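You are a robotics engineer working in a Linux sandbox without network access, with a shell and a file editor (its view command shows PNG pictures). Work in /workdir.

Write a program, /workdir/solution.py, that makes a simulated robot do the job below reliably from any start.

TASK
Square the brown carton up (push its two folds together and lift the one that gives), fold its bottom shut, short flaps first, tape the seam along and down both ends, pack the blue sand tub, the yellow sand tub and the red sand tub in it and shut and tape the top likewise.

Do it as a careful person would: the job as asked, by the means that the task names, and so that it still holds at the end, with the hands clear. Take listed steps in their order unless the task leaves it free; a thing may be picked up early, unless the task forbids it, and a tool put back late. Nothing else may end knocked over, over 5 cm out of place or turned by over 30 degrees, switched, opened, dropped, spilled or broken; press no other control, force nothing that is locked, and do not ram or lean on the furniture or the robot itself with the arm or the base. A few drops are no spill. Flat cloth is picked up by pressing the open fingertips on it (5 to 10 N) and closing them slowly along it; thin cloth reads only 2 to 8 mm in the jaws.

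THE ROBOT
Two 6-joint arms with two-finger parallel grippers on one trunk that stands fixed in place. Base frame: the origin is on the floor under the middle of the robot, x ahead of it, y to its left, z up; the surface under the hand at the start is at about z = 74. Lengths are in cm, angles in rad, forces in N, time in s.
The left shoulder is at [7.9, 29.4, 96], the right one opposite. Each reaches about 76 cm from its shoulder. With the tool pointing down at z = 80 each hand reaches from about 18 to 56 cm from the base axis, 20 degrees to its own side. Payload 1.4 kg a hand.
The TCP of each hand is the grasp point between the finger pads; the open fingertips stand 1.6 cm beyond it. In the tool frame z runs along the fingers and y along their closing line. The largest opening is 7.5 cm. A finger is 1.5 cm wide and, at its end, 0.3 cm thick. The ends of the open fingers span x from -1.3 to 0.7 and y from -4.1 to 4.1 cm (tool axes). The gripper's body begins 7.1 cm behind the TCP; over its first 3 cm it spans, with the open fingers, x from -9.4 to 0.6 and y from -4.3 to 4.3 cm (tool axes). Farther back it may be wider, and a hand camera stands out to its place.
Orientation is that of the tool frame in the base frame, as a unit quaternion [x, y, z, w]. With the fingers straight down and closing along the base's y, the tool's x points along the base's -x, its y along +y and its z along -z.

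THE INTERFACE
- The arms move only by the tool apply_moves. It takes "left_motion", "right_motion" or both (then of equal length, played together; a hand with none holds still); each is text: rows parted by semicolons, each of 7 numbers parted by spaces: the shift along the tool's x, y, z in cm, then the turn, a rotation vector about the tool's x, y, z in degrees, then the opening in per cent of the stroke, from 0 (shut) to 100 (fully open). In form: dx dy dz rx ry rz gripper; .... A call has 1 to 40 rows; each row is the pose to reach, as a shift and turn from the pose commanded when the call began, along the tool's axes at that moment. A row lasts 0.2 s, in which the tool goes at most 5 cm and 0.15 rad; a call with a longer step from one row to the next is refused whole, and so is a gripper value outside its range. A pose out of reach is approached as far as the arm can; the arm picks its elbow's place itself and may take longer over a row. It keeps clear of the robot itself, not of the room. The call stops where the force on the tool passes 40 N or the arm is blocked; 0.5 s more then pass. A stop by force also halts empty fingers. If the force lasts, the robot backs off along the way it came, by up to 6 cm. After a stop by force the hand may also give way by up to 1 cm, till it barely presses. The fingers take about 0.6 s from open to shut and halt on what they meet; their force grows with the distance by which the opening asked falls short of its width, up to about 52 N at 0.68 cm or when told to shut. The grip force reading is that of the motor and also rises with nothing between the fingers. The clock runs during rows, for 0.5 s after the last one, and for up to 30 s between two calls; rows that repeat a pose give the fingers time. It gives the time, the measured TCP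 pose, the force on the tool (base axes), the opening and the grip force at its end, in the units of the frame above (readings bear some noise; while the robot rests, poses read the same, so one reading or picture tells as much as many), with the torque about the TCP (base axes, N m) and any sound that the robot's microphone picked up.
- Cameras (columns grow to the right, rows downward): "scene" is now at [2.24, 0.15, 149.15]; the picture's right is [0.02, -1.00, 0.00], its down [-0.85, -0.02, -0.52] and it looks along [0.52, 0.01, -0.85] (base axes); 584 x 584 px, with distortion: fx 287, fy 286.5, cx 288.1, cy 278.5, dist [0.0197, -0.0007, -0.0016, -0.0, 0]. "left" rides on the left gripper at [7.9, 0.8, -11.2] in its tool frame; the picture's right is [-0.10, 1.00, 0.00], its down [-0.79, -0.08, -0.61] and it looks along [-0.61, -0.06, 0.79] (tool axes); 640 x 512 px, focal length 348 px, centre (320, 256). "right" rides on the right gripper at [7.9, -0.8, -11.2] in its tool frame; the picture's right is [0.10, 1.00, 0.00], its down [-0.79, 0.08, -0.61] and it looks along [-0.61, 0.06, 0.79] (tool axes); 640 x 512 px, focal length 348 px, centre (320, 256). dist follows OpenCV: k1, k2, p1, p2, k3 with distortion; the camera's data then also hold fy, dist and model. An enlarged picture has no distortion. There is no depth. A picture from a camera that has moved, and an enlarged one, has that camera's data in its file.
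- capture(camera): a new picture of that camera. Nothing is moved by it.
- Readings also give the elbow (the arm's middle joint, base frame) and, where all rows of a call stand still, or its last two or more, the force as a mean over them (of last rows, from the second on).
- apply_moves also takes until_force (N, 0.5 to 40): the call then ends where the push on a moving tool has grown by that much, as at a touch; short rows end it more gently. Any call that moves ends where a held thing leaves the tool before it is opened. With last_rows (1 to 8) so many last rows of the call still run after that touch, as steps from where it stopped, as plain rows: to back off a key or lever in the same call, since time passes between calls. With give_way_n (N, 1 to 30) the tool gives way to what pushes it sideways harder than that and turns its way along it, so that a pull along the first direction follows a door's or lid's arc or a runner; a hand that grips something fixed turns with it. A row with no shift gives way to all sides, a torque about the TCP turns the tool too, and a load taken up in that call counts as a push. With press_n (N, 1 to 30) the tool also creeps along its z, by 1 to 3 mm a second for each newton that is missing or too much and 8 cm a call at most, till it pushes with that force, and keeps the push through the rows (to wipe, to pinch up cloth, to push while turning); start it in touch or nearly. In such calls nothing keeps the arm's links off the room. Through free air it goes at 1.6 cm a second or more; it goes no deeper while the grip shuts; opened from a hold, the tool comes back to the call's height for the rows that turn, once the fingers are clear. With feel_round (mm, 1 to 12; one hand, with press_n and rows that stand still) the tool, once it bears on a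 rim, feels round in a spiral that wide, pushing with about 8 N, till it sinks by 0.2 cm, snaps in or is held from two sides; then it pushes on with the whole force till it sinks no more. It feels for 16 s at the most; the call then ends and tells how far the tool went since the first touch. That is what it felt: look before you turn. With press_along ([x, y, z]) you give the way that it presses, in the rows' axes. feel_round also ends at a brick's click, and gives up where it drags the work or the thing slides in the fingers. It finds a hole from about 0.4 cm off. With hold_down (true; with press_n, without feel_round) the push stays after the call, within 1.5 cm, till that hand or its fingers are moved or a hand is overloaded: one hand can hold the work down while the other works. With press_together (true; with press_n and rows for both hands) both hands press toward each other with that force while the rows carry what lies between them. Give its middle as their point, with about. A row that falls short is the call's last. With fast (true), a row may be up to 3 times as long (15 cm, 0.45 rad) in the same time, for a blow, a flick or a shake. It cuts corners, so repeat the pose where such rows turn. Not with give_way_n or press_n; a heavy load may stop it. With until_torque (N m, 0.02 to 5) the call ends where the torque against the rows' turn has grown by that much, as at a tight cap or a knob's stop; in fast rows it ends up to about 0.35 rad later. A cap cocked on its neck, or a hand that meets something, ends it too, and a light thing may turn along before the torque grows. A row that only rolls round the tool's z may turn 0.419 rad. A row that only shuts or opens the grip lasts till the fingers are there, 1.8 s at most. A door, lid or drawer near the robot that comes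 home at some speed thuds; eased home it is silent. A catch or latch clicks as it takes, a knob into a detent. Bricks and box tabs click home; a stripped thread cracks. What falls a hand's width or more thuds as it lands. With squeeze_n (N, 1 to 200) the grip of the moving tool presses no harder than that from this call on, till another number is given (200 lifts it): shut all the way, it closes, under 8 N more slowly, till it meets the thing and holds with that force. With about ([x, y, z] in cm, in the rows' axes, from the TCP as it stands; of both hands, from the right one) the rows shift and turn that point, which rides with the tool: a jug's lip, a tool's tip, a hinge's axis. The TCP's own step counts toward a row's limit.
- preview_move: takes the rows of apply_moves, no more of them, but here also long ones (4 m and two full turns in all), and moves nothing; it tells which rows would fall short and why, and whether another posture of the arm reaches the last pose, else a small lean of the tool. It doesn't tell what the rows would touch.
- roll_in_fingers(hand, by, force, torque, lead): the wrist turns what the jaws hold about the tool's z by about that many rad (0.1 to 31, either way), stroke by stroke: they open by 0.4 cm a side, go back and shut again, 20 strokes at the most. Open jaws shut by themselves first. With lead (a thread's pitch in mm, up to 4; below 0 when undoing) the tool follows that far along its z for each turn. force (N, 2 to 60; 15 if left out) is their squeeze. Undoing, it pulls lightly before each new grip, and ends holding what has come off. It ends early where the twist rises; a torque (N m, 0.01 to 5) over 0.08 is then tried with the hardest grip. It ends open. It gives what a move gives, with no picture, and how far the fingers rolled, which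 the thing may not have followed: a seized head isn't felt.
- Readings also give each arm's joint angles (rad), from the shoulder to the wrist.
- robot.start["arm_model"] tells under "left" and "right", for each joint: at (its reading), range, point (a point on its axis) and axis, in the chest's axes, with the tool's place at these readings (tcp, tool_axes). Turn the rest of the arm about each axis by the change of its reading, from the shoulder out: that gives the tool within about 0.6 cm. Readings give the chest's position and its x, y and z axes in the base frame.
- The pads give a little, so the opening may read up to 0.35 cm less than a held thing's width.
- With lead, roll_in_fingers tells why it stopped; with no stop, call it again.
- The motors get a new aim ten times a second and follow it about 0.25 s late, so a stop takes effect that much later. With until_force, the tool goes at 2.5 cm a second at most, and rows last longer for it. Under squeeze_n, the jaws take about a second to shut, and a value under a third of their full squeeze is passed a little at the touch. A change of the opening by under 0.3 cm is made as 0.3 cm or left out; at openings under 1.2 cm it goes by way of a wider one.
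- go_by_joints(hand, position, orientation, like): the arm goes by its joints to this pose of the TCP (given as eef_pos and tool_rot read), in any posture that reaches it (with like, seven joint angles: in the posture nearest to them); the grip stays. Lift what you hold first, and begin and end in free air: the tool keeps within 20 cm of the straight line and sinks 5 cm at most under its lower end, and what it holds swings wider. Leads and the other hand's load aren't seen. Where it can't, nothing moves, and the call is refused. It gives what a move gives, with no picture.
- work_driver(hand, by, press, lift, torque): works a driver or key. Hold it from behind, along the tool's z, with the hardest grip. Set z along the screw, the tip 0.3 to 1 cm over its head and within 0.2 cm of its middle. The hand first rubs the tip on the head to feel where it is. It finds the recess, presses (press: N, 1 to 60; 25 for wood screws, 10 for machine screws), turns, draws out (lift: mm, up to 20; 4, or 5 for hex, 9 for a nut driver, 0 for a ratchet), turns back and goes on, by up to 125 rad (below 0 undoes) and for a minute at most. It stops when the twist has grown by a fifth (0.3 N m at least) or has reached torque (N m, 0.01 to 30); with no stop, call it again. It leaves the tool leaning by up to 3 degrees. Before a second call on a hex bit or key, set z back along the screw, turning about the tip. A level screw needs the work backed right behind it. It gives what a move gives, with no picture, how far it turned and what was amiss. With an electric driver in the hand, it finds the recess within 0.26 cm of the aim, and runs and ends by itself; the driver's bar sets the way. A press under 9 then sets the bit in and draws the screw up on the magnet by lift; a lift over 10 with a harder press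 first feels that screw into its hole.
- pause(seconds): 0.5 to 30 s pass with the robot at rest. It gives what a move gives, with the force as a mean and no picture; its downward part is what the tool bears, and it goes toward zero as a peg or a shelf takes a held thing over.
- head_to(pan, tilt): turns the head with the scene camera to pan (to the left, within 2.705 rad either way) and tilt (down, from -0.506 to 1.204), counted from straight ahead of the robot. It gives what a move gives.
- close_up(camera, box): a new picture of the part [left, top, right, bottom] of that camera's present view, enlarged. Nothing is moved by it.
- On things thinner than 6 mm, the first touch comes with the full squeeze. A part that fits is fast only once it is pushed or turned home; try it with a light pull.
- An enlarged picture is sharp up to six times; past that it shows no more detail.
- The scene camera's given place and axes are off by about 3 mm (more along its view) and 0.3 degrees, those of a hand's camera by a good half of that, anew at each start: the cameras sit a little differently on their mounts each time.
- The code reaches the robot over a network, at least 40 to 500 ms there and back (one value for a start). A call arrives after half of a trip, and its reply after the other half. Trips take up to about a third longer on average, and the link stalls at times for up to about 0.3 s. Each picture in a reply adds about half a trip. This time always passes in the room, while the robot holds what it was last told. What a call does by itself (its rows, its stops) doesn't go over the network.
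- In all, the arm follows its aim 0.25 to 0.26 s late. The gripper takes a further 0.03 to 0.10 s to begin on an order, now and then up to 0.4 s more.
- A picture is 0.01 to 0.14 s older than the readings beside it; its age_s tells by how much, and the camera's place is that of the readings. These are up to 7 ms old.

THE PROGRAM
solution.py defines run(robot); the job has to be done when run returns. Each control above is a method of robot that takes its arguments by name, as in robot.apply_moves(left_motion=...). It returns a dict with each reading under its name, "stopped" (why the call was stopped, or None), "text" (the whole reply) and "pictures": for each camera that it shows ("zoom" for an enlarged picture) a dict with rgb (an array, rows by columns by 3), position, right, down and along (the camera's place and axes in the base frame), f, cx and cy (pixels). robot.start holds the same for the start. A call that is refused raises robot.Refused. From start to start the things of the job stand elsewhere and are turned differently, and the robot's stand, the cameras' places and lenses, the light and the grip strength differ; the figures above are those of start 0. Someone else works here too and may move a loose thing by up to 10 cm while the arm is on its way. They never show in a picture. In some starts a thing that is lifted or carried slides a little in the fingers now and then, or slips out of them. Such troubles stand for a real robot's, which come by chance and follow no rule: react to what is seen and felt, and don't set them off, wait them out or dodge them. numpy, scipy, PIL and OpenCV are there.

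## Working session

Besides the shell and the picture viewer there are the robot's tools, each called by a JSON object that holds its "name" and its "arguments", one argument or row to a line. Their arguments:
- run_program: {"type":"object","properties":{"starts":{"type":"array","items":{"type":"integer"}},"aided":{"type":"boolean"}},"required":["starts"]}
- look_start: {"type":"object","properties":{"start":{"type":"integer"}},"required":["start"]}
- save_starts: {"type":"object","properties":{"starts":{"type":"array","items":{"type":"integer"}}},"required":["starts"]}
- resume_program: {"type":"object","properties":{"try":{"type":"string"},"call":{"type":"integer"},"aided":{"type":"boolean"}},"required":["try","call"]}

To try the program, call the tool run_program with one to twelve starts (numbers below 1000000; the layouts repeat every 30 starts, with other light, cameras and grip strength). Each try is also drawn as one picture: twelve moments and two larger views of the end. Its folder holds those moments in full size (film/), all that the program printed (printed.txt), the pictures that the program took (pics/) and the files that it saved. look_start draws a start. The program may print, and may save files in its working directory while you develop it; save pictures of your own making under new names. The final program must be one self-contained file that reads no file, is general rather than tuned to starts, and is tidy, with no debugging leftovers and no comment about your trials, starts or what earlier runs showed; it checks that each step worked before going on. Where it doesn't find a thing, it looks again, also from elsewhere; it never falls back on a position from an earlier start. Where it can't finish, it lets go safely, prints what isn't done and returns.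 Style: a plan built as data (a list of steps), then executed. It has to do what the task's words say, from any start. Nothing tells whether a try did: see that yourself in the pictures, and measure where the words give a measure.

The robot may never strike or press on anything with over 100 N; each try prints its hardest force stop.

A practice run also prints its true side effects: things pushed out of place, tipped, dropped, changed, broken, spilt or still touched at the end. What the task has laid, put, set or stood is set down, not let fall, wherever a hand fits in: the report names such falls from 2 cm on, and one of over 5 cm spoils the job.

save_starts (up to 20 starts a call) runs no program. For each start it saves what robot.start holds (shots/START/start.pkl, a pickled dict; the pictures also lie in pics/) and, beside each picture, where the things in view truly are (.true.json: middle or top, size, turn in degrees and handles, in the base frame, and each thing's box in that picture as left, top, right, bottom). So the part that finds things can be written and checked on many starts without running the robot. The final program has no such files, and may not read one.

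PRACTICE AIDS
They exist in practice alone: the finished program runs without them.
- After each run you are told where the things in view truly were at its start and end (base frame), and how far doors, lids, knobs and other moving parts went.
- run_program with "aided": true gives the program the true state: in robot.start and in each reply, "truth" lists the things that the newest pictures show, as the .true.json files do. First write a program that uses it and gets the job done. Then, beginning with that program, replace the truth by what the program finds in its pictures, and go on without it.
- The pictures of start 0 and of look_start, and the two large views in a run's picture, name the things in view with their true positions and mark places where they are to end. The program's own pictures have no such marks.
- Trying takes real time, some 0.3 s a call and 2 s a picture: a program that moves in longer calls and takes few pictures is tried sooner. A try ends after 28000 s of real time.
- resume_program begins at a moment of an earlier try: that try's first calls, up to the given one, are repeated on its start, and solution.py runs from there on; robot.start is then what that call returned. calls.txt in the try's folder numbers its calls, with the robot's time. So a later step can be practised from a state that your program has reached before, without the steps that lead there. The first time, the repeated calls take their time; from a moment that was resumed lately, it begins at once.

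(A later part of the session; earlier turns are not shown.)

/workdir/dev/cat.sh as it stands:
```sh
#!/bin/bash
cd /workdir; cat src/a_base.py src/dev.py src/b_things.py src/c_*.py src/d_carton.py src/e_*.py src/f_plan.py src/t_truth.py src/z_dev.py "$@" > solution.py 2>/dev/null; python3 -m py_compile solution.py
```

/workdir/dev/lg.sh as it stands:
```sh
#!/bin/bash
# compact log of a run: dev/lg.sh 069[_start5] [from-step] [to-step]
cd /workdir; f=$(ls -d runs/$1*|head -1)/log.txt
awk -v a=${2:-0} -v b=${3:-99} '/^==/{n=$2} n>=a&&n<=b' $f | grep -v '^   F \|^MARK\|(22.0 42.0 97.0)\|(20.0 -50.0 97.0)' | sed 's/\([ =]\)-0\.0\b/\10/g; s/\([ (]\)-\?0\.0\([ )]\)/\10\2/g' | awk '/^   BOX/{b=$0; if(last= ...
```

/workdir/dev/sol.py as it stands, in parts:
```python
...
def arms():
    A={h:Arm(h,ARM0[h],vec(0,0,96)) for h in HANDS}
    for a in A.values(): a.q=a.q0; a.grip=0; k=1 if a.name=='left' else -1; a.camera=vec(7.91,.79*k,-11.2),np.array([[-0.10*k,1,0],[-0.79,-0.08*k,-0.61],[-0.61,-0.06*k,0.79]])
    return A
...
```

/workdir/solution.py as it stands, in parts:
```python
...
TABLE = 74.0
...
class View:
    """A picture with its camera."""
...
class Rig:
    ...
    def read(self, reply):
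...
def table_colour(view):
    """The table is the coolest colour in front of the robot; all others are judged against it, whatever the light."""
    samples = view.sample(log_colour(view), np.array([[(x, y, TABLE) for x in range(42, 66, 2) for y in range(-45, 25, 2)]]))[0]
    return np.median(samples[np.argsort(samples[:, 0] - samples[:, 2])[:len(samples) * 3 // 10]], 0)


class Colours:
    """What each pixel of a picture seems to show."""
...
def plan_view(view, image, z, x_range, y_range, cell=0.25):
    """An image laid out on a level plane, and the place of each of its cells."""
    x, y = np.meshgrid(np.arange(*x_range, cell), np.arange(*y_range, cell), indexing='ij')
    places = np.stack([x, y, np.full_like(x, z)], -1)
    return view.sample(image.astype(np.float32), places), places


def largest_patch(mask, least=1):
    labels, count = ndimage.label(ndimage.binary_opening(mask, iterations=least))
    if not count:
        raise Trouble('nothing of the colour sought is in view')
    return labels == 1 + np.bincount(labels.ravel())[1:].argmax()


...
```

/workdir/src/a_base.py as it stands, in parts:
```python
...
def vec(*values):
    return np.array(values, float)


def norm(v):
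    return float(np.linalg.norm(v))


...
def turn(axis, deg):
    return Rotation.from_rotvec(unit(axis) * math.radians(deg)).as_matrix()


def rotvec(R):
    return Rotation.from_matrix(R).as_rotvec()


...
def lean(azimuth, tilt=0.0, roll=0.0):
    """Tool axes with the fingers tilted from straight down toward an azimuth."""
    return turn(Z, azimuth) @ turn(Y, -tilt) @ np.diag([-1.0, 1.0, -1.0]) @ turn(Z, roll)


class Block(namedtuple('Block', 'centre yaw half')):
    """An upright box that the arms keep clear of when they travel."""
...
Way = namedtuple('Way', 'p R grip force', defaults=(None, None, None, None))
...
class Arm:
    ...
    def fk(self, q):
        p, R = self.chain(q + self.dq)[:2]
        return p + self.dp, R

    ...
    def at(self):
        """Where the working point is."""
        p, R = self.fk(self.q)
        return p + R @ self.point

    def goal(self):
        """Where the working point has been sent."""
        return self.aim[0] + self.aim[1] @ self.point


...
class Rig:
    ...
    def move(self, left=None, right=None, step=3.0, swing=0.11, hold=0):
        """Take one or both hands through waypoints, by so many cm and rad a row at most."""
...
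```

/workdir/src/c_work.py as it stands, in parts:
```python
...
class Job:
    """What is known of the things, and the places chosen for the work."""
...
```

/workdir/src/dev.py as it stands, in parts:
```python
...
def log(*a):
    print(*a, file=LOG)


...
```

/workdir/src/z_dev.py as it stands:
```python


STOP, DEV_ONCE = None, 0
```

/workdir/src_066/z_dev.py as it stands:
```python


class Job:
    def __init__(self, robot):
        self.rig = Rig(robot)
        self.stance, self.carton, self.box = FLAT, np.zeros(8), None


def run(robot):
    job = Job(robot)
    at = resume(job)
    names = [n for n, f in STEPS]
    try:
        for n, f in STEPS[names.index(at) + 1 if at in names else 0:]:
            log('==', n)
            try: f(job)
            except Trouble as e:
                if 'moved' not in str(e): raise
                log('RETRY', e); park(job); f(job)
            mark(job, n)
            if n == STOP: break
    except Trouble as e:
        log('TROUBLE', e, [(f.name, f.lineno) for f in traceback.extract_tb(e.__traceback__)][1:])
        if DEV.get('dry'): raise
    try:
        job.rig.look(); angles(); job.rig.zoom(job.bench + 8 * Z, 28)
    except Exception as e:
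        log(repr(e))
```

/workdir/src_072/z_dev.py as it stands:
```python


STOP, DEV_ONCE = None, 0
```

View /workdir/tmp/m.png

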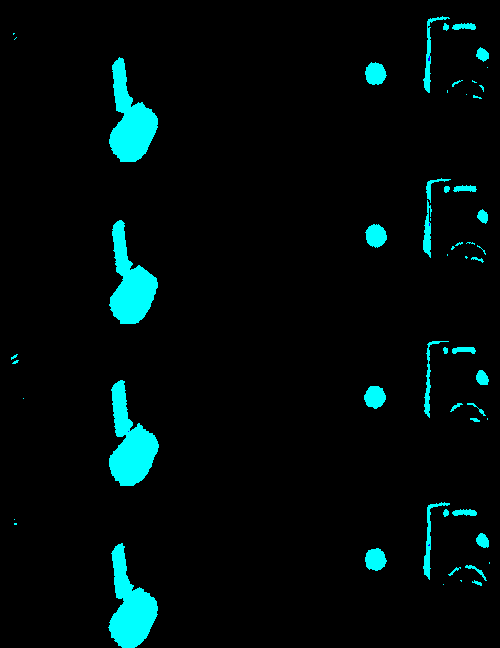

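```bash
cd /workdir && cat > tmp/g17.py <<'E'
import sys,json,numpy as np,cv2,glob
g={'__name__':'lib'}; exec(open('/workdir/solution.py').read(),g); globals().update({k:v for k,v in g.items() if k!='__name__'})
def load(p):
    d=json.load(open(p+'.json')); d['rgb']=cv2.imread(p+'.png')[...,::-1].copy(); return View(d)
D='/workdir/runs/078_start17/pics/'
ims=[]
for n in '005 006 007 008 009 019 020 021 022'.split():
    try: v=load(D+n+'_scene')
    except Exception: continue
    tc=table_colour(v); c=Colours(v,tc)
    image, places = plan_view(v, c.table, TABLE, (20, 75), (-100, 40), 0.5)
    top = largest_patch(image > 0.5, 2)
    edge = np.percentile(places[top.argmax(0), 0, 0][top.any(0) & (places[0, :, 1] > -60)], 30) + 1.2
    print(n,edge,places[top][:, 1].min(),v.R[2])
    ims.append(np.dstack([top*255,(image>.5)*255,top*0]).astype(np.uint8))
cv2.imwrite('/workdir/tmp/m.png',np.vstack(ims))
E
./py tmp/g17.py; sed -n 1,30p runs/078_start17/calls.txt | tr '\n' ';'
```

```text
005 40.2 -53.5 [ 0.5475 -0.201  -0.8123]
006 40.2 -53.5 [ 0.5475 -0.201  -0.8123]
007 40.2 -53.5 [ 0.5475 -0.201  -0.8123]
008 40.2 -53.5 [ 0.5475 -0.201  -0.8123]
009 40.2 -53.5 [ 0.5475 -0.201  -0.8123]
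019 40.2 -91.0 [ 0.5461 -0.2004 -0.8134]
020 40.2 -91.5 [ 0.5461 -0.2004 -0.8134]
021 40.2 -91.0 [ 0.5461 -0.2004 -0.8134]
022 40.2 -91.5 [ 0.5461 -0.2004 -0.8134]
1 3.2 s apply_moves;2 9.8 s apply_moves;3 11.4 s head_to;4 11.8 s capture;5 12.6 s capture;6 13.2 s capture;7 13.9 s capture;8 14.6 s capture;9 16.5 s head_to;10 16.9 s capture;11 17.6 s capture;12 19.8 s head_to;13 20.2 s capture;14 20.9 s capture;15 22.9 s head_to;16 23.3 s capture;17 24.0 s close_up;18 24.6 s capture;19 25.3 s capture;20 26.0 s capture;21 26.8 s capture;22 27.5 s close_up;23 28.4 s capture;24 29.0 s capture;25 29.7 s capture;26 30.5 s capture;27 31.2 s close_up;28 40.6 s apply_moves;29 42.0 s pause;30 42.6 s close_up;
```

View /workdir/tmp/m.png

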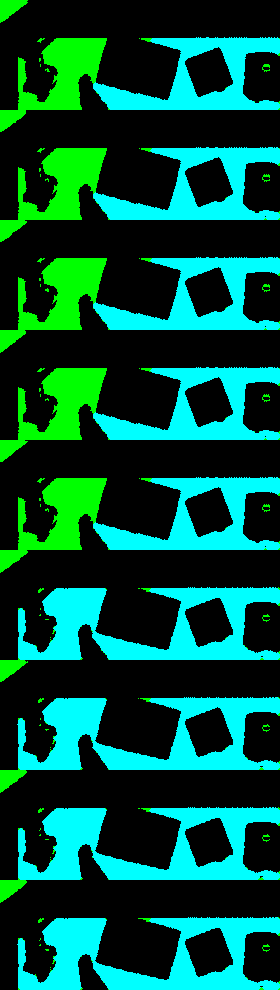

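```bash
cd /workdir && cat > tmp/lag.py <<'E'
import re,glob,numpy as np
rows=[]
for f in sorted(glob.glob('/workdir/runs/07[3-8]_*/log.txt')):
    step=None
    for l in open(f):
        if l.startswith('=='): step=l.split()[1]
        for m in re.finditer(r'([lr]) \(([^)]*)\) e\(([^)]*)\) F\(([^)]*)\)lag\(([^)]*)\)',l):
            lag=np.array(m[5].split(),float); b='blocked' in l and ('(%s'%{'l':'left','r':'right'}[m[1]]) in l
            rows.append((np.linalg.norm(lag),b,f.split('/')[3],step,m[1],m[3],m[4],m[5]))
rows.sort(reverse=True)
seen={}
for r in rows:
    k=(r[1],r[2],r[3],r[4])
    if r[0]>6.5 and not r[1] and k not in seen: seen[k]=1; print('%.1f'%r[0],*r[1:])
print()
for r in rows[::-1]:
    k=(r[1],r[2],r[3],r[4])
    if r[1] and k not in seen: seen[k]=1; print('%.1f'%r[0],*r[1:])
E
./py tmp/lag.py
```

```text
11.4 False 073_start6 12 l -0.7 0.5 -0.2 0.0 0.0 -13.0 -3.7 4.9 -9.6
11.3 False 074_start6 12 l -0.5 0.6 -0.3 0.0 0.0 -13.0 -3.9 4.8 -9.5
10.4 False 078_start2 12 l 0.0 -0.3 0.3 0.0 0.0 -12.0 -3.5 4.3 -8.8
10.3 False 074_start5 12 l -0.7 0.3 -0.6 0.0 0.0 -13.0 -4.1 4.4 -8.4
10.2 False 078_start23 12 l -0.1 -0.1 0.1 0.0 0.0 -12.0 -3.1 4.2 -8.8
10.2 False 077_start23 12 l -0.1 -0.1 0.1 0.0 0.0 -12.0 -3.1 4.2 -8.8
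9.9 False 077_start6 12 l -0.4 0.4 0.2 0.0 0.0 -12.0 -3.2 4.0 -8.5
9.9 False 074_start2 12 l -0.3 0.2 -1.1 0.0 0.0 -11.0 -3.5 4.2 -8.2
9.8 False 077_start5 12 l -0.3 0.2 -0.0 0.0 0.0 -12.0 -3.8 4.0 -8.1
9.8 False 074_start23 12 l -0.5 0.5 -1.1 0.0 0.0 -11.0 -3.0 4.0 -8.4
9.8 False 078_start5 12 l -0.2 0.3 -0.1 0.0 0.0 -12.0 -4.0 3.9 -8.0
9.7 False 077_start6 25 l -0.4 0.7 0.1 0.0 0.0 -12.0 -3.4 4.2 -8.1
9.7 False 078_start2 25 l -0.6 0.7 0.1 0.0 0.0 -12.0 -3.2 3.8 -8.3
9.6 False 078_start23 25 l -0.6 0.7 -0.1 0.0 0.0 -12.0 -2.9 3.9 -8.3
9.2 False 078_start23 4 l -0.2 -0.0 -0.3 1.0 -0.0 -10.0 -2.5 4.6 -7.6
9.2 False 078_start2 4 l -0.2 -0.0 -0.3 1.0 -0.0 -10.0 -3.1 4.6 -7.3
9.2 False 077_start2 4 l -0.2 -0.0 -0.3 1.0 -0.0 -10.0 -3.1 4.6 -7.3
9.1 False 077_start23 4 l -0.2 -0.0 -0.3 1.0 -0.0 -10.0 -2.5 4.6 -7.5
9.1 False 074_start23 4 l -0.2 -0.0 -0.4 1.0 -0.0 -10.0 -2.5 4.6 -7.5
9.1 False 074_start2 4 l -0.3 0.1 -0.4 1.0 -0.0 -10.0 -3.1 4.6 -7.2
9.1 False 073_start2 4 l -0.2 -0.0 -0.3 1.0 -0.0 -10.0 -3.1 4.6 -7.2
9.0 False 073_start23 4 l -0.3 0.0 -0.4 1.0 -0.0 -10.0 -2.4 4.6 -7.4
8.6 False 078_start17 1 l -0.0 0.7 -0.1 0.0 0.0 -7.0 -3.9 2.8 -7.1
8.5 False 073_start6 4 l -0.3 -0.0 -0.4 1.0 0.0 -10.0 -2.6 4.6 -6.7
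8.5 False 074_start6 4 l -0.2 -0.1 -0.4 1.0 0.1 -10.0 -2.5 4.5 -6.8
8.4 False 077_start6 4 l -0.3 -0.1 -0.4 1.0 0.1 -10.0 -2.5 4.5 -6.7
8.2 False 078_start17 3 l 0.0 0.7 0.1 0.0 0.0 -7.0 -3.6 2.7 -6.8
7.8 False 078_start2 1 l -0.0 0.1 -0.0 0.0 0.0 -7.0 -3.3 3.1 -6.3
7.8 False 077_start2 1 l -0.1 0.1 -0.0 0.0 0.0 -7.0 -3.3 3.1 -6.3
7.6 False 077_start23 1 l -0.1 0.1 -0.0 0.0 0.0 -7.0 -2.4 3.7 -6.2
7.5 False 078_start23 1 l -0.2 0.1 -0.0 0.0 0.0 -7.0 -2.3 3.7 -6.1
7.3 False 078_start5 4 l -0.3 -0.1 -0.3 1.0 0.0 -10.0 -3.0 4.0 -5.3
7.3 False 077_start6 1 l -0.1 0.1 -0.0 0.0 0.0 -7.0 -2.7 3.3 -5.9
7.2 False 078_start2 3 l -0.0 0.2 -0.0 0.0 0.0 -7.0 -3.2 3.1 -5.7
7.2 False 077_start2 3 l -0.2 0.1 -0.0 0.0 0.0 -7.0 -3.1 3.2 -5.7
7.2 False 077_start5 4 l -0.3 -0.1 -0.4 1.0 0.0 -10.0 -3.0 4.0 -5.2
7.2 False 073_start2 3 l -0.3 -0.0 0.4 0.0 0.0 -7.0 -3.0 3.3 -5.6
7.1 False 073_start6 3 l 0.0 -0.2 0.4 0.0 0.0 -7.0 -2.9 3.8 -5.3
7.1 False 078_start23 3 l -0.1 0.2 0.0 0.0 0.0 -7.0 -2.3 3.6 -5.7
7.1 False 074_start5 4 l -0.3 -0.1 -0.4 1.0 0.0 -10.0 -2.9 4.0 -5.1
7.1 False 077_start23 3 l -0.3 0.1 -0.0 0.0 0.0 -7.0 -2.2 3.7 -5.6
7.0 False 073_start23 3 l -0.2 0.1 0.4 0.0 0.0 -7.0 -2.4 3.7 -5.5
6.9 False 074_start23 3 l -0.4 0.1 -0.3 0.0 0.0 -7.0 -2.1 3.7 -5.4
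6.9 False 074_start2 3 l -0.4 0.3 -0.2 0.0 0.0 -7.0 -2.8 3.0 -5.5
6.6 False 078_start2 9 l 0.0 0.0 0.5 0.0 0.0 -5.0 -1.0 0.7 -6.5
6.6 False 078_start2 22 l -0.3 -0.2 0.5 0.0 0.0 -5.0 -0.9 1.1 -6.4
6.5 False 078_start23 9 l 0.0 0.1 0.4 0.0 0.0 -5.0 -0.9 0.7 -6.4

8.2 True 078_start17 1 l -0.5 0.0 -0.5 0.0 0.0 -7.0 -3.3 3.3 -6.7
8.4 True 078_start17 3 l -0.1 0.4 0.4 0.0 0.0 -7.0 -3.4 2.9 -7.1
12.1 True 074_start23 12 l -0.1 0.1 1.3 0.0 0.0 -11.0 -3.4 4.4 -10.8
12.2 True 074_start2 12 l 0.1 -0.1 1.5 0.0 0.0 -11.0 -3.9 4.5 -10.7
14.8 True 073_start23 12 l 0.1 -0.1 2.2 0.0 0.0 -13.0 -4.4 5.6 -13.0
14.9 True 073_start2 12 l 0.2 -0.4 2.2 0.0 0.0 -13.0 -4.8 5.9 -12.8
```

```bash
cd /workdir && cat src/e_tape.py
```

```text
# ---------------------------------------------------------------- the tape gun

Grasp = namedtuple('Grasp', 'place axes')
Grasp.__doc__ = "The TCP and the tool axes in the gun's own axes."


def handle_grasp(tilt, reverse=False):
    return Grasp(HANDLE, frame(vec(sin(tilt), 0, -cos(tilt)), -Y if reverse else Y))


# Only with the hand the other way round can the roller be brought to both ends of the carton.
TAPING = handle_grasp(15, reverse=True)
MOVING = [handle_grasp(tilt) for tilt in range(19, 60, 6)] + [handle_grasp(tilt, reverse=True) for tilt in (15, 25, 5)]


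def at_handle(gun, grasp, above=0.0, back=0.0, grip=None):
    R = turn(Z, gun.yaw) @ grasp.axes
    return Way(gun.hub + turn(Z, gun.yaw) @ grasp.place + above * Z - back * R[:, 2], R, grip)


def hold_gun(job, grasp):
    job.grasp = grasp
    job.rig.right.take(GUN_WEIGHT, (GUN_MIDDLE - grasp.place) @ grasp.axes,
                       np.c_[(GUN_BALLS[:, :3] - grasp.place) @ grasp.axes, GUN_BALLS[:, 3]], partial(lay_gun, job, job.gun))


def take_gun(job, grasp):
    """Come over the gun's handle, centre the fingers on it by the hand's own camera, and lift it."""
    rig, arm = job.rig, job.rig.right
    arm.point = TCP
    rig.travel(arm, at_handle(job.gun, grasp, 0, 7, 80))
    view = rig.look('right')
    beside = np.linspace(-4, 4, 41)
    top = job.gun.hub + np.array([[HANDLE + vec(f, l, 1.3) for l in beside] for f in (-2, -1, 0, 1, 2)]) @ turn(Z, job.gun.yaw).T
    red = view.sample(Colours(view, job.table).red.astype(np.float32), top).mean(0) > 0.5
    log('   HAND gun', red.sum() * 0.2, beside[red].mean() if red.any() else None)  #DEV
    if not 8 < red.sum() < 20 or abs(beside[red].mean()) > 1.8:
        raise Trouble('the tape gun has been moved')
    gun = job.gun._replace(hub=job.gun.hub + beside[red].mean() * toward(job.gun.yaw + 90))
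    rig.move(right=[at_handle(gun, grasp, 0, 4), at_handle(gun, grasp)], step=2)
    rig.move(right=Way(grip=0), hold=2)
    if not 1.6 < arm.width < 2.9:
        raise Trouble("the right hand has missed the tape gun's handle")
    del rig.blocks['gun']
    hold_gun(job, grasp)
    rig.move(right=at_handle(gun, grasp, 4), step=1)


def lay_gun(job, gun):
    """The gun sags in the fingers, so its head lands first; it is let go only when the handle is down too."""
    rig, arm, grasp = job.rig, job.rig.right, job.grasp
    arm.point = TCP
    rig.travel(arm, at_handle(gun, grasp, 5))
    rig.move(right=at_handle(gun, grasp, 0.5), step=1)
    arm.release()
    rig.follow(only=Z, right=[at_handle(gun, grasp)] * 2)
    rig.move(right=Way(arm.at() - 0.3 * Z, grip=80), hold=2)
    rig.move(right=at_handle(gun, grasp, 0, 7))
    job.gun = gun
    rig.blocks['gun'] = gun_block(gun)


def gun_lies_at(job, place):
    gun, place = see_gun(job), getattr(job, place)
    return norm(gun_block(gun).centre - gun_block(place).centre) < 2.8 and abs(gun.yaw - place.yaw) < 12


def move_gun(job, place):
    """Lay the gun elsewhere. The grasp leans as far as the reach demands; if none suits both places, it goes in two stages."""
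    def ease(grasp):
        return arm.ease([at_handle(gun, grasp, *offset) for gun in (job.gun, goal) for offset in ((0, 0), (5, 0), (0, 7))])

    arm = job.rig.right
    for _ in range(2):
        if gun_lies_at(job, place):
            return
        arm.point = TCP
        for share in (1, 0.6, 0.4):
            goal = Gun(*(a + share * (b - a) for a, b in zip(job.gun, getattr(job, place))))
            grasp = max(MOVING, key=ease)
            if ease(grasp) > 0.1:
                break
        log('   share', share, 'tilt %.0f' % math.degrees(math.asin(grasp.axes[0, 2])), ease(grasp))  #DEV
        take_gun(job, grasp)
        lay_gun(job, goal)
        park(job, 'right')


# ---------------------------------------------------------------- taping

TAIL = 5.0
FAR_TILT = -55
WALL_PUSH, TOP_PUSH = 3.8, 6.0


class Seam:
    """Places for the roller: so far along the seam from its right end, and so high over the shut flaps."""

    def __init__(self, job):
        self.rig, self.arm, self.grasp = job.rig, job.rig.right, job.grasp
        self.s, self.n = job.box.s, job.box.n
        self.corner = job.box.rim + BOARD * Z - END * self.s
        self.arm.point = (ROLLER - self.grasp.place) @ self.grasp.axes

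    def way(self, along, up, tilt=0, ahead=0.0, down=0.0):
        head, left = sin(tilt) * self.s - cos(tilt) * Z, -sin(tilt) * Z - cos(tilt) * self.s
        R = np.column_stack([head, left, np.cross(head, left)]) @ self.grasp.axes
        return Way(self.corner + along * self.s + up * Z, R, 0, ahead * self.s - down * Z)

    def roller(self):
        offset = self.arm.at() - self.corner
        return offset @ self.s, offset[2]

    def go(self, *places, step=1.5):
        DEV['quiet'] = 1  #DEV
        self.rig.move(right=[self.way(*place) for place in places], step=step)
        DEV['quiet'] = 0; log('t%.0f' % DEV['time'], f1(places[-1]), '-> s %.2f z %.2f n %.2f' % (*self.roller(), (self.arm.at() - self.corner) @ self.n), DEV.pop('heard', ''))  #DEV
        return self.roller()


def hold_flaps(job):
    """Press both long flaps shut with the left hand's two fingertips."""
    rig, box = job.rig, job.box
    spot = box.rim + 4.5 * box.s
    rig.left.point = TIP
    hovers = [Way(spot + 8 * Z, lean(box.yaw - 180, tilt), 100) for tilt in range(47, 66, 3)]
    rig.travel(rig.left, max(hovers, key=lambda way: rig.left.ease([way])))
    confirm_box(job)
    rig.move(left=Way(spot + 4.2 * Z), step=1.5)
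    rig.move(left=[Way(spot + 3.4 * Z, None, 80, -4 * Z), Way(spot + 2.3 * Z, None, 58, -9 * Z), Way(spot + 0.4 * Z, None, 40, -12 * Z)], step=1)
    angles()  #DEV
    if (rig.left.at() - spot)[2] > 1.8:
        raise Trouble('the long flaps do not go shut')
    job.expect(flaps=(90, 90, 90, 90))
    see_box(job)


def see_roller(job):
    """The gun shifts in the fingers, so hold its head beyond the carton's end and measure how it sits."""
    seam = Seam(job)
    job.rig.travel(seam.arm, seam.way(-5.5, -2))
    job.rig.wait(0.5)
    p, R = seam.arm.fk(seam.arm.q)
    view = job.rig.zoom(seam.arm.at() + 5 * Z, 13)
    colours = Colours(view, job.table)
    carton = silhouette(view, carton_shape(job.stance, job.carton)) > 0
    evidence = evidence_of(colours.orange, carton | ~(colours.orange | colours.table & (colours.light < 0.2)))

    def grasp(values):
        return Grasp(TAPING.place + vec(values[1], 0, values[2]), turn(Y, values[0]) @ TAPING.axes)

    def shape(values):
        place, axes = grasp(values)
        return head_shape(p - R @ axes.T @ place, R @ axes.T)

    values, misfit = fit_outline(view, evidence, shape, [vec(sag, 0, 0) for sag in range(-20, 21, 4)], (2, 0.4, 0.4),
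                                 lambda v: 0.01 * (v[1] ** 2 + v[2] ** 2))
    log('   ROLLER', f1(values), 'misfit %.2f' % misfit); dev_overlay('roller', view, evidence, shape(values))  #DEV
    if misfit > 0.35 or abs(values[0]) > 18:
        raise Trouble('the tape gun has slipped in the fingers')
    hold_gun(job, grasp(values))


def start_strip(seam):
    """Stick the tape to the right end wall, and roll it up over the edge and onto the flaps. Returns where that wall is."""
    seam.go((-4, -TAIL), (-3, -TAIL))
    seam.rig.heard()
    wall = seam.go((-ROLLER_RADIUS - 0.6, -TAIL, 0, 2.5))[0]
    wall = seam.go((wall, -TAIL, 0, WALL_PUSH))[0]
    seam.go((wall, -2, 0, WALL_PUSH), step=1)
    if 'rip' not in seam.rig.heard():
        raise Trouble('the tape does not stick to the end wall')
    for height in np.arange(-1.5, 3, 0.4):
        along, up = seam.go((wall, height, 0, WALL_PUSH))
        if along > wall + 0.8:
            break
    along, up = seam.go((max(along, wall + 2), height + 0.8, 0, 0, TOP_PUSH))
    seam.go((wall + 8.5, up, 0, 0.5, TOP_PUSH), step=1)
    return wall


def anchor(job):
    """Move the left hand out of the gun's way, and hold the carton down by its far side."""
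    rig, arm, box = job.rig, job.rig.left, job.box
    rig.move(left=[Way(force=NO_PUSH), Way(arm.goal() + 3 * Z + 2 * box.s, None, 0)])
    spot = box.rim + 6.5 * box.s + 6.2 * box.n
    rig.travel(arm, Way(spot + 3.5 * Z, lean(box.yaw - 221, 68, -35), 0))
    rig.move(left=Way(spot), step=1.5)
    rig.move(left=Way(arm.at(), force=-12 * Z))
    angles()  #DEV


def end_strip(job, seam, first_wall):
    """Roll the tape on over the left edge and down the left end wall, and tip the gun till its blade cuts."""
    rig = job.rig
    begin, top = seam.roller()
    edge = first_wall + ROLLER_RADIUS + 2 * END
    for t in (1 / 3, 2 / 3, 1):
        top = seam.go((begin + t * (edge - 3 - begin), top, t * FAR_TILT, 0.3, TOP_PUSH), step=1)[1]
    rig.zoom(job.box.rim, 20); angles(); gun_truth(job, seam)  #DEV
    for ahead in np.arange(edge - 2.5, edge + 4, 0.5):
        along, up = seam.go((ahead, top, FAR_TILT, 0, 4.5))
        if up < top - 1.3:
            break
    wall = seam.go((along, top - 2.4, FAR_TILT, -2, 1.5))[0]
    wall = seam.go((wall, top - 2.4, FAR_TILT, -WALL_PUSH, 1))[0]
    low = top - ROLLER_RADIUS - TAIL + 0.3
    seam.go((wall, low, FAR_TILT, -WALL_PUSH), step=1)
    rig.zoom(job.box.rim, 20); angles(); gun_truth(job, seam)  #DEV
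    rig.heard()
    for tilt in (-46, -41, -38, -35):
        seam.go((wall, low, tilt, -WALL_PUSH))
        if 'snap' in rig.heard():
            break
    seam.go((wall, low, tilt - 5), (wall + 1.5, low, tilt - 5))
    rig.move(left=[Way(force=NO_PUSH), Way(rig.left.goal() + 2 * Z), Way(rig.left.goal() + 3 * Z + 3 * seam.n)])
    park(job, 'left')
    seam.go((wall + 3, low + 1, tilt - 5), (wall + 3, top + 2, tilt - 5))


def tape(job):
    """Shut the long flaps and lay one strip from the right end wall along the seam to the left end wall."""
    see_box(job)
    see_gun(job)
    take_gun(job, TAPING)
    hold_flaps(job)
    see_roller(job)
    seam = Seam(job)
    gun_truth(job, seam)  #DEV
    wall = start_strip(seam)
    anchor(job)
    end_strip(job, seam, wall)
    lay_gun(job, job.gun_rest)
    park(job)


def tape_cover(job):
    """The shares of the seam and of the top of the left end wall that are redder than the board beside them."""
    box = job.box
    view = job.rig.zoom(box.rim, 16)
    colour = log_colour(view)
    redness = colour[..., 0] - colour[..., 2]
    seam = [box.rim + BOARD * Z + along * box.s for along in np.linspace(-10.3, 10.3, 30)]
    tail = [box.rim + END * box.s - down * Z for down in np.linspace(0.6, 5.4, 25)]
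    shares = []
    for line in (seam, tail):
        near, left, right, far = view.sample(redness, np.array([line + aside * box.n for aside in (-5.5, -0.5, 0.5, 5.5)]))
        excess = np.minimum(left, right) - (near + far) / 2
        log('   COVER', np.round(100 * np.percentile(excess, (0, 25, 50, 100))))  #DEV
        shares.append((excess > 0.08).mean())
    return shares


def is_taped(job):
    see_box(job)
    seam, tail = tape_cover(job)
    job.expect(flaps=(90, 90, 90, 90))
    if seam < 0.5:
        see_box(job, scan=(NEAR, FAR))
    return seam > 0.9 and tail > 0.5
```

```bash
cd /workdir; W=200 dev/lg.sh 078_start5 17 18 | grep -v '^t[0-9]* [lr] ([^F]*w[0-9.]* $' | head -60
```

```text
== 17 pack the blue tub
   SEEN yellow sand tub (48.8 14.9) err (0.4 0.8)
   SEEN red sand tub (56.5 20.9) err (0.3 0.7)
   SEEN blue sand tub (48.1 24.7) err (0.3 0.8)
   direct blue -1.3
   pass blue left (48.1 24.7 78.6) (33.7 8.0 78.2) 1.75837876455093
   HAND blue (-0.9 0.3 0)
   SEEN blue sand tub (34.8 7.6) err (0.2 0.7)
   direct blue 1.634803517986881
   HAND blue (0.5 0.1 0)
   CONFIRM (0 0.0 0.1 -0.1) misfit 0.04 gain -0.00
   CARTON (48.0 -11.6 79.3) yaw 95 roll 0 pitch 0 a 87
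   TUB [48.4, -11.2, 76.5] 0
   BOX upright (48.3 -11.1 94.8 92.6 -12.0 -4.0 0 0.0) misfit 0.03 err (0.2 0.5 0.1) yaw 0 skew 87
   ANG Bbf=90 Btf=-11 Bw=93 fbf=90 ftf=-6 lbf=90 ltf=0 lw=87 rbf=90 rtf=-0 rw=87 [55.7, -10.6, 79.2] -85.0 90
   PACKED blue 4.4
== 18 pack the yellow tub
   SEEN red sand tub (56.5 20.9) err (0.3 0.7)
   SEEN yellow sand tub (48.8 14.9) err (0.4 0.8)
   direct yellow 3
   HAND yellow (0.3 0.5 0)
   CONFIRM (0 0 -0.1 0.1) misfit 0.03 gain 0.00
   CARTON (48.0 -11.6 79.3) yaw 95 roll 0 pitch 0 a 87
   TUB [46.6, -5.4, 76.8] 0
   BOX upright (48.3 -11.1 95.0 92.6 -12.0 -4.0 0 0.0) misfit 0.02 err (0.2 0.5 0.1) yaw 0.2 skew 87
   ANG Bbf=90 Btf=-11 Bw=93 fbf=90 ftf=-6 lbf=90 ltf=0 lw=87 rbf=90 rtf=-0 rw=87 [55.7, -10.6, 79.2] -85.0 90
   PACKED yellow 1.3
   SEEN yellow sand tub (48.8 -4.5) err (2.2 0.9)
FAILED 18 pack the yellow tub
== 18 pack the yellow tub
   SEEN red sand tub (56.5 20.9) err (0.3 0.7)
   SEEN yellow sand tub (48.8 -4.6) err (2.2 0.8)
   direct yellow -1.3
TROUBLE the right hand cannot take the yellow tub [('pack', 1756), ('fetch_tub', 1747)]
   BENT 0
   ANG Bbf=90 Btf=-11 Bw=93 fbf=90 ftf=-6 lbf=90 ltf=0 lw=87 rbf=90 rtf=-0 rw=87 [55.7, -10.6, 79.2] -85.0 90
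   BOX upright (48.3 -11.1 94.8 92.8 -12.0 -4.0 0 0.0) misfit 0.02 err (0.3 0.5 0.1) yaw 0.1 skew 87
   ANG Bbf=90 Btf=-11 Bw=93 fbf=90 ftf=-6 lbf=90 ltf=0 lw=87 rbf=90 rtf=-0 rw=87 [55.7, -10.6, 79.2] -85.0 90
   PACKED yellow 1.3
   SEEN yellow sand tub (48.8 -4.6) err (2.2 0.8)
FAILED 18 pack the yellow tub
== 18 pack the yellow tub
   SEEN red sand tub (56.5 20.9) err (0.3 0.7)
   SEEN yellow sand tub (48.7 -4.5) err (2.1 0.9)
   direct yellow -1.3
TROUBLE the right hand cannot take the yellow tub [('pack', 1756), ('fetch_tub', 1747)]
   BENT
   ANG Bbf=90 Btf=-11 Bw=93 fbf=90 ftf=-6 lbf=90 ltf=0 lw=87 rbf=90 rtf=-0 rw=87 [55.7, -10.6, 79.2] -85.0 90
   BOX upright (48.3 -11.1 95.0 92.4 -12.0 -4.0 0 0.0) misfit 0.02 err (0.3 0.5 0.1) yaw 0.3 skew 87
   ANG Bbf=90 Btf=-11 Bw=93 fbf=90 ftf=-6 lbf=90 ltf=0 lw=87 rbf=90 rtf=-0 rw=87 [55.7, -10.6, 79.2] -85.0 90
   PACKED yellow 1.4
   SEEN yellow sand tub (48.7 -4.5) err (2.1 0.9)
FAILED 18 pack the yellow tub
== 18 pack the yellow tub
   SEEN red sand tub (56.5 20.9) err (0.3 0.7)
   SEEN yellow sand tub (48.8 -4.5) err (2.2 0.9)
   direct yellow -1.3
TROUBLE the right hand cannot take the yellow tub [('pack', 1756), ('fetch_tub', 1747)]
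   BENT
   ANG Bbf=90 Btf=-11 Bw=93 fbf=90 ftf=-6 lbf=90 ltf=0 lw=87 rbf=90 rtf=-0 rw=87 [55.7, -10.6, 79.2] -85.0 90
```

```bash
cd /workdir && cat > tmp/x.py <<'E'

def run(robot):
    job = Job(robot); rig = job.rig
    rig.blocks['things'] = Block(vec(75, 0, TABLE), 0, vec(47, 120, 8))
    for hand, arm in rig.arms.items():
        sg = 1 if hand == 'left' else -1
        A = Way(vec(40, 22 * sg, 95), lean(0, 30)); B = Way(vec(36, 30 * sg, 98), lean(10 * sg, 45))
        def there():
            rig.move(**{hand: B}); rig.move(**{hand: A})
            log('   at', np.round(arm.at() - arm.goal(), 2), np.round(np.degrees(rotvec(arm.fk(arm.q)[1] @ arm.aim[1].T)), 2))
        def sync():
            p, R = arm.command
            try:
                r = rig.read(robot.go_by_joints(hand=hand, position=p.tolist(), orientation=Rotation.from_matrix(R).as_quat().tolist(), like=np.insert(arm.q, 2, 0).tolist()))
                log('SYNC t', r['time'], r['stopped'], np.round(arm.at() - arm.goal(), 2), [l for l in r['text'].split('\n') if not l.startswith(('left_', 'right_', 'chest', 'head', 'truth'))])
            except robot.Refused as e:
                log('REFUSED', e)
        there(); there(); sync(); there(); there()
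        arm.command = (arm.command[0] + vec(1, 0.5, 1.5), arm.command[1] @ turn(X, 4)); log('corrupt')
        there(); sync(); there(); there()
E
dev/cat.sh tmp/x.py
```

```text
(no output)
```

{"name": "run_program", "arguments": {
  "starts": [17],
  "aided": true
}}

```text
start 17: the program ran to its end; ended at 56 s after 32 calls; force stops 0; side effects: none; picture: runs/079_start17/film.png
truly, at the start (base frame, cm): blue sand tub middle [49.8, 7.0, 76.5], turned -88.0 degrees; brown carton inside top [49.9, -22.3, 81.8], turned -105.0 degrees; yellow sand tub middle [55.7, -0.9, 76.5], turned -51.0 degrees; red sand tub middle [58.8, 8.5, 76.5], turned -81.0 degrees; brown carton left bottom flap middle [47.0, -17.9, 74.8], turned to 0.0 degrees (shut 90.0, open 0.0); brown carton front bottom flap middle [45.7, -21.2, 74.2], turned to 0.0 degrees (shut 90.0, open 0.0); brown carton back bottom flap middle [41.7, -35.6, 75.1], turned to 0.0 degrees (shut 90.0, open 0.0); brown carton left wall middle [55.2, -20.1, 74.8], turned to 2.0 degrees (shut 90.0, open 0.0); brown carton back wall middle [50.3, -38.0, 75.1], turned to 178.0 degrees (shut 90.0, open 0.0); folded yellow t-shirt middle [56.8, 30.8, 77.1], turned -89.0 degrees; folded yellow t-shirt middle [57.9, 30.1, 75.0], turned -91.0 degrees; order tray middle [55.2, 4.0, 74.6], turned -69.0 degrees; brown carton left top flap middle [63.3, -22.3, 74.8], turned to 0.0 degrees (shut 90.0, open 0.0); brown carton front top flap middle [62.8, -25.8, 74.2], turned to 0.0 degrees (shut 90.0, open 0.0)
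truly, at the end (base frame, cm): brown carton middle [54.2, -23.5, 74.2], turned -105.0 degrees; blue sand tub middle [49.8, 7.0, 76.5], turned -88.0 degrees; brown carton inside top [49.9, -22.3, 81.8], turned -105.0 degrees; yellow sand tub middle [55.7, -0.9, 76.5], turned -51.0 degrees; red sand tub middle [58.8, 8.5, 76.5], turned -81.0 degrees; brown carton front bottom flap middle [45.7, -21.2, 74.2], turned to 0.0 degrees (shut 90.0, open 0.0); brown carton left bottom flap middle [47.0, -17.9, 74.8], turned to 0.0 degrees (shut 90.0, open 0.0); brown carton back bottom flap middle [41.7, -35.6, 75.1], turned to 0.0 degrees (shut 90.0, open 0.0); brown carton left wall middle [55.2, -20.1, 74.8], turned to 2.0 degrees (shut 90.0, open 0.0); brown carton back wall middle [50.3, -38.0, 75.1], turned to 178.0 degrees (shut 90.0, open 0.0); folded yellow t-shirt middle [56.8, 30.8, 77.1], turned -89.0 degrees; folded yellow t-shirt middle [57.9, 30.1, 75.0], turned -91.0 degrees; brown carton left top flap middle [63.3, -22.3, 74.8], turned to 0.0 degrees (shut 90.0, open 0.0); brown carton front top flap middle [62.8, -25.8, 74.2], turned to 0.0 degrees (shut 90.0, open 0.0); order tray middle [55.2, 4.0, 74.6], turned -69.0 degrees; brown carton back top flap middle [58.9, -40.3, 75.1], turned to 0.0 degrees (shut 90.0, open 0.0)
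truly, parts that move: brown carton left bottom flap turns from 90 (shut) to 0 (open) degrees: 0 at the start, 0 to 0 on the way, 0 at the end; brown carton front bottom flap turns from 90 (shut) to 0 (open) degrees: 0 at the start, 0 to 0 on the way, 0 at the end; brown carton back bottom flap turns from 90 (shut) to 0 (open) degrees: 0 at the start, 0 to 0 on the way, 0 at the end; brown carton left wall turns from 90 (shut) to 0 (open) degrees: 2 at the start, 2 to 2 on the way, 2 at the end; brown carton back wall turns from 90 (shut) to 0 (open) degrees: 178 at the start, 178 to 178 on the way, 178 at the end; brown carton left top flap turns from 90 (shut) to 0 (open) degrees: 0 at the start, 0 to 0 on the way, 0 at the end; brown carton front top flap turns from 90 (shut) to 0 (open) degrees: 0 at the start, 0 to 0 on the way, 0 at the end; brown carton back top flap turns from 90 (shut) to 0 (open) degrees: 0 at the start, 0 to 0 on the way, 0 at the end
```

```bash
cd /workdir && grep -v '^t[0-9]* [lr] ' runs/079_start17/log.txt | cut -c1-500
```

```text
   at [-0.17  0.07  0.06] [ 0.36 -0.02 -0.02]
   at [-0.2   0.23 -0.17] [0.11 0.09 0.03]
SYNC t 8.8 None [-0.1   0.15  0.01] ['time: 8.8']
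   at [-0.11  0.2  -0.2 ] [0.22 0.2  0.06]
   at [-0.22  0.34  0.07] [ 0.08 -0.02  0.14]
corrupt
   at [-1.19 -0.06 -1.66] [3.69 0.06 2.18]
SYNC t 20.8 None [-0.05 -0.05 -0.15] ['time: 20.8']
   at [-0.18  0.06 -0.03] [0.33 0.2  0.09]
   at [-0.11  0.23 -0.2 ] [ 0.36 -0.02 -0.02]
   at [ 0.   -0.05 -0.04] [ 0.03 -0.49 -0.11]
   at [ 0.14  0.04 -0.11] [ 0.03 -0.38 -0.11]
SYNC t 37.0 None [-0.03 -0.08 -0.18] ['time: 37.0']
   at [0.02 0.03 0.15] [-0.11 -0.27 -0.03]
   at [-0.   -0.13  0.05] [-0.11 -0.27 -0.03]
corrupt
   at [-0.83 -0.41 -1.54] [ 3.28 -0.63  1.95]
SYNC t 49.0 None [-0.06  0.    0.02] ['time: 49.0']
   at [-0.   -0.07 -0.01] [-0.08 -0.38 -0.14]
   at [-0.13 -0.19 -0.05] [-0.19 -0.27 -0.17]
```

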